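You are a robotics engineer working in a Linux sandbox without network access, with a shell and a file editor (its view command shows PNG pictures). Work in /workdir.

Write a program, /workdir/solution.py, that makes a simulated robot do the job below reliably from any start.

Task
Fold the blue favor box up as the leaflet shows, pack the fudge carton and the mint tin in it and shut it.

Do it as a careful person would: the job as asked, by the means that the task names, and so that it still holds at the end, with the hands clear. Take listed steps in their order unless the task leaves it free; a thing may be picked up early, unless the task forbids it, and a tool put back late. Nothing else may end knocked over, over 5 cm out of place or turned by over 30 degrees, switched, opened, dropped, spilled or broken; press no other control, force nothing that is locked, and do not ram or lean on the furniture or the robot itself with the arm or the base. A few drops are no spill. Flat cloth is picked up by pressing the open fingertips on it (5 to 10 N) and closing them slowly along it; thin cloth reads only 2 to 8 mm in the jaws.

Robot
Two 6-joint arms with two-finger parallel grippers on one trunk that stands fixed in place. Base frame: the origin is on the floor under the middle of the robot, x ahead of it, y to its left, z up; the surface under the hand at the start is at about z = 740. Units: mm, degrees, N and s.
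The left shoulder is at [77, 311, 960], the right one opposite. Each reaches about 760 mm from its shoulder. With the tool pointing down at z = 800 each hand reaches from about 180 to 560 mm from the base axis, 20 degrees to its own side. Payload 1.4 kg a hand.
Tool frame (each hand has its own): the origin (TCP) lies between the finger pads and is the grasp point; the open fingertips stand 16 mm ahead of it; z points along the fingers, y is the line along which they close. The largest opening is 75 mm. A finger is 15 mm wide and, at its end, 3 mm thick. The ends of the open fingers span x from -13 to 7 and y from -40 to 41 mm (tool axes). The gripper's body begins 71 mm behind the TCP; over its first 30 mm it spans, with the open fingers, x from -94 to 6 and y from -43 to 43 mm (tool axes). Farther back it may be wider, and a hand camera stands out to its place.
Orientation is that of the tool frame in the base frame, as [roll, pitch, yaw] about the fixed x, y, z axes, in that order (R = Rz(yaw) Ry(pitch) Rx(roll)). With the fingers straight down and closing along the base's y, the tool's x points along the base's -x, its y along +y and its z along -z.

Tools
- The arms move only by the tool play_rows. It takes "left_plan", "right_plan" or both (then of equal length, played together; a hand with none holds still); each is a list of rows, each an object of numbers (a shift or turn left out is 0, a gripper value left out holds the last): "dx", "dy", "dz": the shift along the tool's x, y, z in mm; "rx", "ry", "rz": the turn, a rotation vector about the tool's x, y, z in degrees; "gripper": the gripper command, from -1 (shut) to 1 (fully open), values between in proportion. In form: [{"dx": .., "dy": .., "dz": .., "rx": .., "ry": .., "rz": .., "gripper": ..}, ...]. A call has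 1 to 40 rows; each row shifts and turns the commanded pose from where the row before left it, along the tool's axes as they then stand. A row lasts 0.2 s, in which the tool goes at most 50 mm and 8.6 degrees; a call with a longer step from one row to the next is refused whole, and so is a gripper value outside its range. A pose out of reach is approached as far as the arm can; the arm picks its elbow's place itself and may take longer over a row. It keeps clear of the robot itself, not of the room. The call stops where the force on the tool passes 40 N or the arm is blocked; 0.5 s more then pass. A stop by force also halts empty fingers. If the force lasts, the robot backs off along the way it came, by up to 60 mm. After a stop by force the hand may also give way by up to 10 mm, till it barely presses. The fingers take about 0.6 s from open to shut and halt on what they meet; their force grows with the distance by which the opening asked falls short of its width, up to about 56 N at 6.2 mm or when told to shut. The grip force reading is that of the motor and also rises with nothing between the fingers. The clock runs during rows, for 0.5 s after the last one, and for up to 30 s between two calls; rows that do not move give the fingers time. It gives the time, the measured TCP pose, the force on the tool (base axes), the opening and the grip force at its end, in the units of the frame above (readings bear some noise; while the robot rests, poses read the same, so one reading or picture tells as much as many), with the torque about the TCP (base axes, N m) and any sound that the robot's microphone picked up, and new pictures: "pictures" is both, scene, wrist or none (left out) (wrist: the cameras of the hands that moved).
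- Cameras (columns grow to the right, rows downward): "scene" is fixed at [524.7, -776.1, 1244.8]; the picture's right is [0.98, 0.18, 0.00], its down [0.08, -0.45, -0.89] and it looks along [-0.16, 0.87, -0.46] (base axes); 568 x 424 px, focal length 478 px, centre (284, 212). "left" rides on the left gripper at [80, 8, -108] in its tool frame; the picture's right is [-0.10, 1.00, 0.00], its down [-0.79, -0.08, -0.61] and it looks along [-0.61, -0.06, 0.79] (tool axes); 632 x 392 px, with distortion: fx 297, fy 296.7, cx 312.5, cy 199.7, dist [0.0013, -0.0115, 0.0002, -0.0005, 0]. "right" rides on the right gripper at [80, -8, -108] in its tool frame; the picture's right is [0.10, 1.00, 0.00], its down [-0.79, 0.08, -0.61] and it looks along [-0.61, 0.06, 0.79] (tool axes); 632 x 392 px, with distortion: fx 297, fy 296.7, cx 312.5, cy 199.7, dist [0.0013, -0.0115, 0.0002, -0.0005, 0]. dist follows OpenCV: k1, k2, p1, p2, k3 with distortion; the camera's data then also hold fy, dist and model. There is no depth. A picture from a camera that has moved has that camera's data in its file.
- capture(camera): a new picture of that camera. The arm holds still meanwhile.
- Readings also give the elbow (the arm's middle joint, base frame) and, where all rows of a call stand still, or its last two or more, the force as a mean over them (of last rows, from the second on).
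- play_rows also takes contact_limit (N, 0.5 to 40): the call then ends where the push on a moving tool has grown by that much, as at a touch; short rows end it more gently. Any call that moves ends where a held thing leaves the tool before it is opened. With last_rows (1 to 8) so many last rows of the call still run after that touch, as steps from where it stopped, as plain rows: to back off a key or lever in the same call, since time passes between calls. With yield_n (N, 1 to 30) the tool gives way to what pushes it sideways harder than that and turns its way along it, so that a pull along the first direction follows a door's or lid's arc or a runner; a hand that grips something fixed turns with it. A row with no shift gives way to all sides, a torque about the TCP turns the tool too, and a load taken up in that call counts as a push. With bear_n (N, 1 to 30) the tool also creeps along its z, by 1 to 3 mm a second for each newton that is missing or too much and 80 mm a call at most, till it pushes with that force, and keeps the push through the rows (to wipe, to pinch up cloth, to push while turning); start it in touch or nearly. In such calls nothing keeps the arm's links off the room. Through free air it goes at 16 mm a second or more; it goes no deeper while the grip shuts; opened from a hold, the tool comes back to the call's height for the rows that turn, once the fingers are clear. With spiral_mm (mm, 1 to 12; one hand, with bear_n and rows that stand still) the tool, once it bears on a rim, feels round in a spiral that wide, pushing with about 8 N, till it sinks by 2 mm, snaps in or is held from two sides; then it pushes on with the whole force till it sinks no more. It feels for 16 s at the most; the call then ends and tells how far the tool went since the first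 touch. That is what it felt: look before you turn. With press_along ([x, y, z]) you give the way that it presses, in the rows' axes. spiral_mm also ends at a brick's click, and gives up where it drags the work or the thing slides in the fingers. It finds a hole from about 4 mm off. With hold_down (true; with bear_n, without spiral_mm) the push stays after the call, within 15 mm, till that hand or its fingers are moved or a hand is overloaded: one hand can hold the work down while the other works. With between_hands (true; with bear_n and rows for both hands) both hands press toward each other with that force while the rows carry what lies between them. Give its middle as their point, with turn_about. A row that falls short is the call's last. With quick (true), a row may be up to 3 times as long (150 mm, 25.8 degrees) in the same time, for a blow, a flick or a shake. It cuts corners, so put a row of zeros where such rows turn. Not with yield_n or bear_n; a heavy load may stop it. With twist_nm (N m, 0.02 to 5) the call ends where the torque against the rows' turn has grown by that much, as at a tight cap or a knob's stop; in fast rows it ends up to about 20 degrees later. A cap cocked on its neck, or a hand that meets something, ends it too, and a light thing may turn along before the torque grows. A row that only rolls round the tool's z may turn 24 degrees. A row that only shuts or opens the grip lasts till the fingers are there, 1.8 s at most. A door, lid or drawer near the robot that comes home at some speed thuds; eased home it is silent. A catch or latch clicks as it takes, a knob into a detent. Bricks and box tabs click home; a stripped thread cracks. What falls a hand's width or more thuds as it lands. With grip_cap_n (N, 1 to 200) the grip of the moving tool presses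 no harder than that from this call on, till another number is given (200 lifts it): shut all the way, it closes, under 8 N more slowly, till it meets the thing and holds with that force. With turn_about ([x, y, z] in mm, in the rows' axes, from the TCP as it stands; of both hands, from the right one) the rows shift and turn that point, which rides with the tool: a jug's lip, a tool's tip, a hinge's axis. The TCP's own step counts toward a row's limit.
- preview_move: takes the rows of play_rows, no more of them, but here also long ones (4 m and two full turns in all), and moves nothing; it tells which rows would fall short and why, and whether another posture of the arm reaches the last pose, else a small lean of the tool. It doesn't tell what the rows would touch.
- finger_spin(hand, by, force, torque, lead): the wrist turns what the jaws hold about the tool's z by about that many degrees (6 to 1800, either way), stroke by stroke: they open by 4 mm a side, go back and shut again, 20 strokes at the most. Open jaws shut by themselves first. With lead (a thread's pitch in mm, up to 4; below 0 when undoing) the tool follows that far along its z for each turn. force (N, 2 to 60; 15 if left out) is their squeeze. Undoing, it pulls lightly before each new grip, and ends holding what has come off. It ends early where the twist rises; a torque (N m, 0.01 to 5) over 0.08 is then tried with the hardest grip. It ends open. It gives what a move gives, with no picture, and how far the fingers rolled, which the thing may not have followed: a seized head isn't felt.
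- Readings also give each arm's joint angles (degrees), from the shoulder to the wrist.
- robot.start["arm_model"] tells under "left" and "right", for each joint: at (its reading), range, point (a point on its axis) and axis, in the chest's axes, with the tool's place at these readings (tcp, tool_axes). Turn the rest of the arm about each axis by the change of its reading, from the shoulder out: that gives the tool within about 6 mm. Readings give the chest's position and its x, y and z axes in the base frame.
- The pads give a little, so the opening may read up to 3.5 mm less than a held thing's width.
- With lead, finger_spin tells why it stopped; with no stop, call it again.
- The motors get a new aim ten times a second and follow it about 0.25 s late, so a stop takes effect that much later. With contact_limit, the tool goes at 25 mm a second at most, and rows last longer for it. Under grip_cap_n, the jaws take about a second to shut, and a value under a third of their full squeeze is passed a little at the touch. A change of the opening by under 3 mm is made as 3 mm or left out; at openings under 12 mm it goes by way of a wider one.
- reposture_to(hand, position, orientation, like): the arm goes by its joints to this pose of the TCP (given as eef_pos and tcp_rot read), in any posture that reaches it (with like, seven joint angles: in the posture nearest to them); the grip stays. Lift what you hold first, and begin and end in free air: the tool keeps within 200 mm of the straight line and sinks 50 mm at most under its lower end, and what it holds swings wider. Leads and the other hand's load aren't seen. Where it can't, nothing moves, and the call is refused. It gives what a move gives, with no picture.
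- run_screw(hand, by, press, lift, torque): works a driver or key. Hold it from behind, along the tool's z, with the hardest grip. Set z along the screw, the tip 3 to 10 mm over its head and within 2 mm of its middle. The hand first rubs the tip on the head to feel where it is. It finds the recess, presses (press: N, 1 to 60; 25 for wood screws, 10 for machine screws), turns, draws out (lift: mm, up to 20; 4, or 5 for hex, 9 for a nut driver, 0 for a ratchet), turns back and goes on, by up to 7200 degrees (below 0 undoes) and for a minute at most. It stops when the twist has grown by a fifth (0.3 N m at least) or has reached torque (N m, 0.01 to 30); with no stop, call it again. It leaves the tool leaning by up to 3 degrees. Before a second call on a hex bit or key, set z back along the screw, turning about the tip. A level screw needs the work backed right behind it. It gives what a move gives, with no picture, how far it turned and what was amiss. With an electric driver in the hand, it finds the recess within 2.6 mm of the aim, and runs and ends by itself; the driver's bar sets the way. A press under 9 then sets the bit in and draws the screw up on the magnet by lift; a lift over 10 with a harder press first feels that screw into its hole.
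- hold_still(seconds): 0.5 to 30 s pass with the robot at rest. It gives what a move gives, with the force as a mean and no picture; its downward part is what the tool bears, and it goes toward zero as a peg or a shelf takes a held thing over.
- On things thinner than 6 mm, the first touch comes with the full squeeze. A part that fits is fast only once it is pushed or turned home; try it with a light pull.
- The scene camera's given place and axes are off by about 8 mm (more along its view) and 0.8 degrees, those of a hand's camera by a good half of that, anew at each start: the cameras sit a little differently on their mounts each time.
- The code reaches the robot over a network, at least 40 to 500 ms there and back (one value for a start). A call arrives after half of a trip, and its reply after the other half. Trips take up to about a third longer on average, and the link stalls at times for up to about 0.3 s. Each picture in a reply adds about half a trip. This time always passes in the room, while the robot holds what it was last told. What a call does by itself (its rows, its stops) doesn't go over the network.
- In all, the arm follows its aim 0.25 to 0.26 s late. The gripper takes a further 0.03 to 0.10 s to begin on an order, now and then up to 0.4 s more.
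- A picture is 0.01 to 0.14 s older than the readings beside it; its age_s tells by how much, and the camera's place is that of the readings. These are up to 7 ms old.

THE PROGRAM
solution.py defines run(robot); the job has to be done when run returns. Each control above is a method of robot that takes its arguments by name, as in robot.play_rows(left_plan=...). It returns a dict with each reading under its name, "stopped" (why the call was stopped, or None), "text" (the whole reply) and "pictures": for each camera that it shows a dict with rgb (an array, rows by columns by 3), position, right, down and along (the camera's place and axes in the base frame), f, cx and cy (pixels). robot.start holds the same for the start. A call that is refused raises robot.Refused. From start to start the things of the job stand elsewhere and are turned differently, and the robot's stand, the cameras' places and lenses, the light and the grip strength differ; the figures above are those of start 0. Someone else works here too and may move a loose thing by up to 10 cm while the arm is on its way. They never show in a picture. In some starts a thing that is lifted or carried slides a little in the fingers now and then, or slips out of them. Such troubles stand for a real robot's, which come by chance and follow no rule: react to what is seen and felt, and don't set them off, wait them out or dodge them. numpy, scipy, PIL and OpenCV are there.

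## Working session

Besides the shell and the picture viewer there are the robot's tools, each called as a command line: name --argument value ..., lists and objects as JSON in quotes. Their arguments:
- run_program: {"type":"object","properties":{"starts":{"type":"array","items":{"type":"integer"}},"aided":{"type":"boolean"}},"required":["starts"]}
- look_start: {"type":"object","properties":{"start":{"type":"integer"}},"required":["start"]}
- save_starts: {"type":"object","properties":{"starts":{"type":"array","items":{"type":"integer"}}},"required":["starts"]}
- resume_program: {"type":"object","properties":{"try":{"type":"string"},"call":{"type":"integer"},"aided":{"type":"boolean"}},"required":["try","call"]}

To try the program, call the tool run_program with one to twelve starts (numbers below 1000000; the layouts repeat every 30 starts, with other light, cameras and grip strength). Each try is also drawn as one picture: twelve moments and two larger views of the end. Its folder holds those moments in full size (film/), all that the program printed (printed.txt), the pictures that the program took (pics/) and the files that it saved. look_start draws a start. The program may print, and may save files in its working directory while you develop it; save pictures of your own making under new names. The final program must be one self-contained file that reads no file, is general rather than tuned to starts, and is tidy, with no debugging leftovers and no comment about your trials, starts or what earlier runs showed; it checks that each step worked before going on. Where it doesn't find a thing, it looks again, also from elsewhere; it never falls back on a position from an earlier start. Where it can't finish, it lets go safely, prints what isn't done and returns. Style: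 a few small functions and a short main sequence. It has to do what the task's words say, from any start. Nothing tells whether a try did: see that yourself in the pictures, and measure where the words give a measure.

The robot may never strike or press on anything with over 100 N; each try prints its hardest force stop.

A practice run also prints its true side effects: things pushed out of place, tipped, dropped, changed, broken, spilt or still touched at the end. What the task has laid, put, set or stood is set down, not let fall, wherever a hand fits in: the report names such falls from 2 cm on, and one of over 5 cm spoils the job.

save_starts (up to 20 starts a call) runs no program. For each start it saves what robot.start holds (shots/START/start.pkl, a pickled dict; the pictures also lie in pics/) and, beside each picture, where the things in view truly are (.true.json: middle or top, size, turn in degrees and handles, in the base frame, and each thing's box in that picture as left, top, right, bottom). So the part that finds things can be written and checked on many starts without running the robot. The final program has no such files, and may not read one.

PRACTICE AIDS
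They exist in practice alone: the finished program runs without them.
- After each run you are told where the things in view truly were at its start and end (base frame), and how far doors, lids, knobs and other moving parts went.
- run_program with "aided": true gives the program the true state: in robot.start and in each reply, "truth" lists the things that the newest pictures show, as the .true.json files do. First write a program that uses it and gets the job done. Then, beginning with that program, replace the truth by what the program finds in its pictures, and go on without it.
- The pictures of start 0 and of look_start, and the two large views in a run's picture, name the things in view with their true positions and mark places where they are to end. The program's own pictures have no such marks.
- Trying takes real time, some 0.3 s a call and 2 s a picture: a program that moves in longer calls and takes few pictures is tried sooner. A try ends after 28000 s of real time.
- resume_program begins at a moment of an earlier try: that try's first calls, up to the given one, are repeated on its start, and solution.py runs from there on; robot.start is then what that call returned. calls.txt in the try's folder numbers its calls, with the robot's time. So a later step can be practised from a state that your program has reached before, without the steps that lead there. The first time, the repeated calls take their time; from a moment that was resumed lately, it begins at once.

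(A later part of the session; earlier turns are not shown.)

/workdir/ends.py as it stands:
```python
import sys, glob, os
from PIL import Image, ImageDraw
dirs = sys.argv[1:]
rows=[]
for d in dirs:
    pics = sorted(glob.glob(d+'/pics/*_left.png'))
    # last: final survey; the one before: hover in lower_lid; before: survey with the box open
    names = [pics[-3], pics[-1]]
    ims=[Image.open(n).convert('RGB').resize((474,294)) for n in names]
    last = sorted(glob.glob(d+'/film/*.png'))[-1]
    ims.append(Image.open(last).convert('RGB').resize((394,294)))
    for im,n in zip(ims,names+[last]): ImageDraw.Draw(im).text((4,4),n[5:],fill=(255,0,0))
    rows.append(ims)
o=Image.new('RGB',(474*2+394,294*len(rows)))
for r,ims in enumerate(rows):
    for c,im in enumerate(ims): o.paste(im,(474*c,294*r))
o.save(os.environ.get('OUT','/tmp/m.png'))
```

```bash
cd /workdir && sed -n 1,40p solution.py && echo ... && sed -n '1130,1377p' solution.py
```

```text
"""Folds the blue favor box, packs the fudge carton and the mint tin in it and shuts it.

Units are mm, degrees and N. The card is followed with the hand cameras, whose pictures also
calibrate the arms. Folded card springs back, so each crease is bent well past its angle and held.
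"""
import re
from collections import Counter, namedtuple
from contextlib import suppress
from functools import partial
from itertools import product

import cv2
import numpy as np
from scipy.ndimage import binary_fill_holes, map_coordinates
from scipy.spatial.transform import Rotation

X, Y, Z = np.eye(3)
ZERO = np.zeros(3)
DOWN = np.diag([-1., 1, -1])  # the tool's axes with the fingers straight down
TIP = np.array([0, 0, 16.])  # between the fingertips, in tool axes
TABLE = 740.
SIDES = {'left': 1, 'right': -1}


class Failed(Exception):
    """A step did not go as it should."""


# ---------------------------------------------------------------- geometry

def cos(angle):
    return np.cos(np.radians(angle))


def sin(angle):
    return np.sin(np.radians(angle))


def wrap(angle, period=360):
    return (angle + period / 2) % period - period / 2
...
    rig.hover({worker: [outer(polar(start, 42) + polar(40, 75) - 6 * Y)]})
    for first in start, 42:
        rig.move({worker: [outer(polar(first, 42) - 14 * Y + 2 * Z)]}, speed=8, fix=1)
        rig.move({worker: [outer(polar(angle, 42) - 2 * Y + 2 * Z, 2.5 * normal(angle))
                           for angle in np.linspace(first, 90, 6)]}, speed=5, rest=3)
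    rig.move({worker: [outer([0, -1, 42], 3 * Y, 50, 48), outer([0, -1, 42], [0, 3, -3], 16, 44)]}, speed=5, turn=4)


def roll_front(rig, frame):
    """The fingers straddle the front wall and the inner wall, and turn that one down."""
    for a in (15, 30, 45):
        point = 52.75 * Z + 6.85 * Y + polar(180 + a, 36) - 1.5 * normal(180 + a)
        way = finger(frame, point, max(0, 5 - a / 6), point[1] + 1.5 + max(0, 10 - a / 3), [0, .8, -5 * cos(a)])
        rig.move({frame.worker: [way]}, speed=4, rest=2)
        if a > 15 and abs(frame.lag(frame.worker)[1]) > 10:
            raise Failed('the walls are not between the fingers')


def lock_front(rig, frame):
    """Pinches both walls together at their foot, where the tabs drag on the floor, and presses the tabs home."""
    worker, rig.clicks = frame.worker, 0

    def pinch(height, opening, down):
        way = frame([0, max(3.5, opening / 2 - 2), height], force=[0, .8, -down], opening=opening)
        rig.move({worker: [way]}, speed=3, rest=3)
    for _ in range(3):
        pinch(5, 32, 4)
        pinch(7, 0, -1)
        if worker.width < 12:
            break
    for _ in range(3):
        pinch(7, 13, 0)
        pinch(28, 13, -2)
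        pinch(26, 0, 0)
        rig.grip(worker, 0, grip_cap_n=10)
        for force in 10, 16, 22:
            pinch(20, 0, force)
        pinch(18, 0, 0)
        rig.grip(worker, 13, grip_cap_n=200)
        if rig.clicks > 1:
            break
    rig.grip(worker, 40)


def fold_front(rig):
    frame, sight = Frame(rig, (61.5, 0), (-1, 0)), rig.sight
    front, rest = sight['front wall'], sight['wall top'] + sight['inner wall']
    _, y, z = on_inner_wall(front, rest, 55)
    hold(rig, frame, 0, 82)
    if y < -60 and z < 35:
        return lift_front(rig, frame, z < 10)
    if rest > 60:
        prop_front(rig, frame, front)
    else:
        sweep_front(rig, frame)
    roll_front(rig, frame)
    lock_front(rig, frame)
    rig.withdraw(rig.arms, 120)
    sight['front wall'], sight['wall top'], sight['inner wall'] = (90, 84, 96) if rig.clicks else (50, 50, 55)


def on_lid(back, lid, reach, out):
    """A point so far along the lid and so far outside it, for these angles of the back wall and the lid."""
    return 1.5 * Z + polar(back, 51) + polar(back + lid, reach) - out * normal(back + lid)


def on_flap(back, lid, flap, reach, out=0):
    return on_lid(back, lid, 113.1, 0) + polar(back + lid + flap, reach) - out * normal(back + lid + flap)


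def raise_back(rig):
    """Draws the back wall up by the lid's flap, so that wall and lid stay off the table."""
    frame = Frame(rig, (-61.5, 0), (1, 0))
    worker, keys = frame.worker, [(0, 0, 72), (30, 5, 62), (55, 4, 50), (76, 0, 36), (40, 2, 60)]

    def at(angles, reach=17, opening=None):
        turn = rot(X, 90 - sum(angles)) @ rot(Y, -28)
        return frame(on_flap(*angles, reach), turn, normal(angles[0]) * min(1, angles[0] / 60), opening)
    hold(rig, frame, 0, 54, tilt=29)
    rig.hover({worker: [at(keys[0], 110, 60), at(keys[0], 70)]})
    rig.move({worker: [at(keys[0])]}, speed=10, fix=1)
    rig.grip(worker, 0)
    for start, end in zip(keys, keys[1:]):
        if end == keys[-1]:
            rig.wait(6)
        rig.move({worker: [at(angles) for angles in between(start, end, 5)]}, speed=12)
    rig.move({worker: [at(keys[-1], 17, 0), at(keys[-1], 20, 75), at(keys[-1], 55)]}, speed=2)
    rig.travel({worker: [frame([0, -130, 200], rot(X, 20) @ rot(Y, -30))]})
    rig.withdraw([frame.holder])
    rig.sight['back wall'] = 33


# ---------------------------------------------------------------- packing and shutting

# Each thing's place along the box, and how far toward the front it may lie and leave room for the flap.
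PLACES = {'fudge carton': (36, 7), 'mint tin': (-34, 27)}


def pack(rig, name):
    """Sets a thing into its half of the box, over the front wall or round the lid; true once it is seen there."""
    rig.survey()
    bring(rig, FOR_LID)
    place, frame = locate(rig, name), Frame(rig, (0, 0), (1, 0))
    (origin, axes), (half, room) = frame.place(), PLACES[name]
    x, y = (place[:2] - origin[:2]) @ axes[:2, :2]
    if abs(x) < 75 and -45 < y < room:
        return True
    arm = pick(rig, name, place)
    if np.hypot(x, y) < 170:
        rise, route = 74, []
    elif arm is rig.left:
        rise, route = 18, [(half, 145, 25), (half, 135, 78)]
    else:
        rise, route = 18, [(155, -280, 25), (155, -110, 25), (142, -20, 80)]
    *path, end = [frame(point, rot(Z, -90 * arm.sign)) for point in route + [(half, -3, 78), (half, -3, 4)]]
    carry_thing(rig, arm, name, [lifted(arm.goal, rise)] + path)
    set_down(rig, arm, name, end)


def push_lid(frame, back, lid, reach=80, out=3):
    """The worker's shut fingertips push on the outside of the lid."""
    angle = back + lid
    force = normal(angle) * (out < 5) * np.interp(angle, [50, 105], [1, 160 / reach])
    turn = rot(X, np.interp(angle, [36, 110], [70, 45])) @ rot(Y, -17)
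    return frame(on_lid(back, lid, reach, out) - 20 * X, turn, force)


def lower_lid(rig, frame):
    """Pushes the back wall upright and the lid over, while the holder keeps the box down by its front rim."""
    worker, holder, level = frame.worker, frame.holder, rot(X, -68)
    start = rig.sight['back wall'], rig.sight['lid']
    rig.hover({holder: [frame([0, 170, 110], level, opening=0), frame([0, 104, 75], level)]}, least=.3)
    under = push_lid(frame, *start, out=22)
    rig.travel({worker: [frame([0, -230, 200], rot(X, 40) @ rot(Y, -17), opening=0),
                         Way(under.point - 100 * frame.place()[1][:, 1], under.axes)]})
    rig.move({holder: [frame([0, 104, 62], level)], worker: [under]}, speed=12, fix=1)
    rig.move({holder: [frame([0, 104, 56], level, force) for force in ([0, 0, -6], [0, -5, -14])]}, speed=5)
    keys = start, (70, start[1] + 4), (88, start[1] + 10), (90, max(35, start[1] + 10)), (90, 55)
    for start, end in zip(keys, keys[1:]):
        rig.move({worker: [push_lid(frame, *angles) for angles in between(start, end, 3)]}, speed=8)
    rig.move({worker: [push_lid(frame, 90, 55)]}, fix=1)
    away = [frame([0, 104, 56], level, -5 * Z), frame([0, 106, 64], level), frame([0, 165, 70], level)]
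    rig.move({holder: away}, speed=8)
    rig.move({holder: [frame([0, 165, 115], level)]}, speed=10, rest=0)
    rig.move({worker: [push_lid(frame, 90, 60, 52)]}, speed=5, fix=2)


def on_top(frame, lid, tilt, opening, force=ZERO, up=0):
    """One fingertip stands on the lid, the other toward the front."""
    point = on_lid(90, lid, 85, 1.5) + rot(X, -tilt) @ Y * opening / 2 + up * Z
    return frame(point, rot(X, -tilt) @ rot(Y, -5), force, opening)


def on_lid_and_flap(frame, lid, flap, force=ZERO, up=0):
    span = on_flap(90, lid, flap, 27, 1.5) - on_lid(90, lid, 85, 1.5)
    return on_top(frame, lid, -heading(span[1:]), np.linalg.norm(span) - 2, force, up)


def behind_box(frame, y, push=0, z=44):
    return frame([0, y, z], rot(X, 38) @ rot(Y, -12), [0, push, -.3 * push])


def tuck_flap(rig, frame):
    """One finger keeps the lid down, the other bends the flap in behind the front wall; the back is backed up."""
    backer, tucker, trim = frame.worker, frame.holder, -Z
    rig.move({tucker: [frame([0, 165, 150], rot(X, -30)), on_lid_and_flap(frame, 61, 60, up=22)]}, speed=15, fix=1)
    rig.move({tucker: [on_lid_and_flap(frame, 61, 66, trim)]}, speed=4)
    retreat = [push_lid(frame, 90, 61, 40, 18), behind_box(frame, -22, 0, 85), behind_box(frame, -22)]
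    rig.move({backer: retreat}, speed=12, rest=0)
    rig.move({backer: [behind_box(frame, -3)]}, speed=5, fix=1)
    for lid, flap, push in (61, 80, 1), (61, 96, 2), (62, 112, 2.5), (68, 111, 2.5), (72, 108, 2), (74, 106, 2):
        rig.move({tucker: [on_lid_and_flap(frame, lid, flap, trim + push * normal(90 + lid + flap))],
                  backer: [behind_box(frame, -3, push + 1)]}, speed=4, turn=3)
        trim = trim + frame.lag(tucker).clip(-6, 6) * [0, .08, .25]
    for lid, tilt, opening in (78, 16, 44), (87, -3, 50):
        rig.move({tucker: [on_top(frame, lid, tilt, opening, min(trim[2], -3) * Z)],
                  backer: [behind_box(frame, -3, 1.5)]}, speed=3, turn=3)


def shut(rig):
    """Brings the lid down with its flap inside, unless that is in already, and presses it flush."""
    frame = Frame(rig, (-61.5, 0), (1, 0))
    if rig.sight['back wall'] < 70:
        lower_lid(rig, frame)
        tuck_flap(rig, frame)
    else:
        rig.hover({frame.worker: [behind_box(frame, -60, 0, 120)], frame.holder: [on_top(frame, 90, -4, 38, up=70)]})
    rig.move({frame.holder: [on_top(frame, 88, -4, 38, -3 * Z), on_top(frame, 90, 0, 38, -5 * Z)]}, speed=3)
    rig.wait(8)
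    rig.move({frame.worker: [behind_box(frame, -30), behind_box(frame, -60, 0, 120)]}, speed=15)
    rig.withdraw([frame.holder], 170)
    rig.sight['back wall'], rig.sight['lid'], rig.sight['lid flap'] = 89, 90, 88


# ---------------------------------------------------------------- the job

# Stations: the box's x, y and heading that give both hands room for a step, if the table's edge is near and if far.
FOR_SIDES = (455, 0, 0), (470, 0, 0)
FOR_ENDS = (368, 105, 90), (400, 140, 90)
FOR_WINGS = (482, 0, 0), (530, 0, 0)
FOR_LID = (362, 35, 98), (405, 35, 98)


def folding(stations, least, action, *arguments):
    """A step that works on the card until the pictures show its hinges at these least angles."""
    def step(rig):
        rig.survey(least)
        if all(rig.sight[name] >= angle for name, angle in least.items()):
            return True
        bring(rig, stations)
        action(rig, *arguments)
    return 'fold the ' + ', '.join(least), step


STEPS = [
    ('find the blank', calibrate),
    *[(f'set the {name} aside', partial(set_aside, name=name)) for name in LABELS],
    *[folding(FOR_SIDES, {f'{side} side': 82}, fold_side, side) for side in SIDES],
    *[folding(FOR_ENDS, {f'{side} front ear': 80}, fold_ear, side, 'front') for side in SIDES],
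    folding(FOR_ENDS, {'front wall': 84, 'wall top': 40, 'inner wall': 40}, fold_front),
    *[folding(FOR_ENDS, {f'{side} back ear': 78}, fold_ear, side, 'back') for side in SIDES],
    *[folding(FOR_WINGS, {f'{side} lid wing': 87}, fold_wing, side) for side in SIDES],
    folding(FOR_LID, {'lid flap': 42}, fold_flap),
    folding(FOR_LID, {'back wall': 24}, raise_back),
    *[(f'pack the {name}', partial(pack, name=name)) for name in LABELS],
    folding(FOR_LID, {'back wall': 80, 'lid': 78, 'lid flap': 0}, shut)]


def attempt(rig, what, step, tries=9):
    """Repeats a step until it finds its aim met; after trouble the hands let go and back off."""
    for _ in range(tries):
        try:
            if step(rig):
                return True
        except (Failed, rig.robot.Refused) as trouble:
            print(f'Trouble while trying to {what}: {trouble}')
            rig.recover()
    return False


def run(robot):
    rig = Rig(robot)
    for done, (what, step) in enumerate(STEPS):
        if not attempt(rig, what, step):
            rig.recover()
            print('Not done: ' + '; '.join(what for what, _ in STEPS[done:]))
            return
    print('The box is folded, packed and shut.')
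```

```bash
cd /workdir && OUT=/tmp/e1.png python3 ends.py runs/154_start512 runs/154_start513 runs/154_start514 runs/154_start515 runs/154_start516 && OUT=/tmp/e2.png python3 ends.py runs/154_start517 runs/154_start518 runs/154_start519 runs/154_start520
```

```text
(no output)
```

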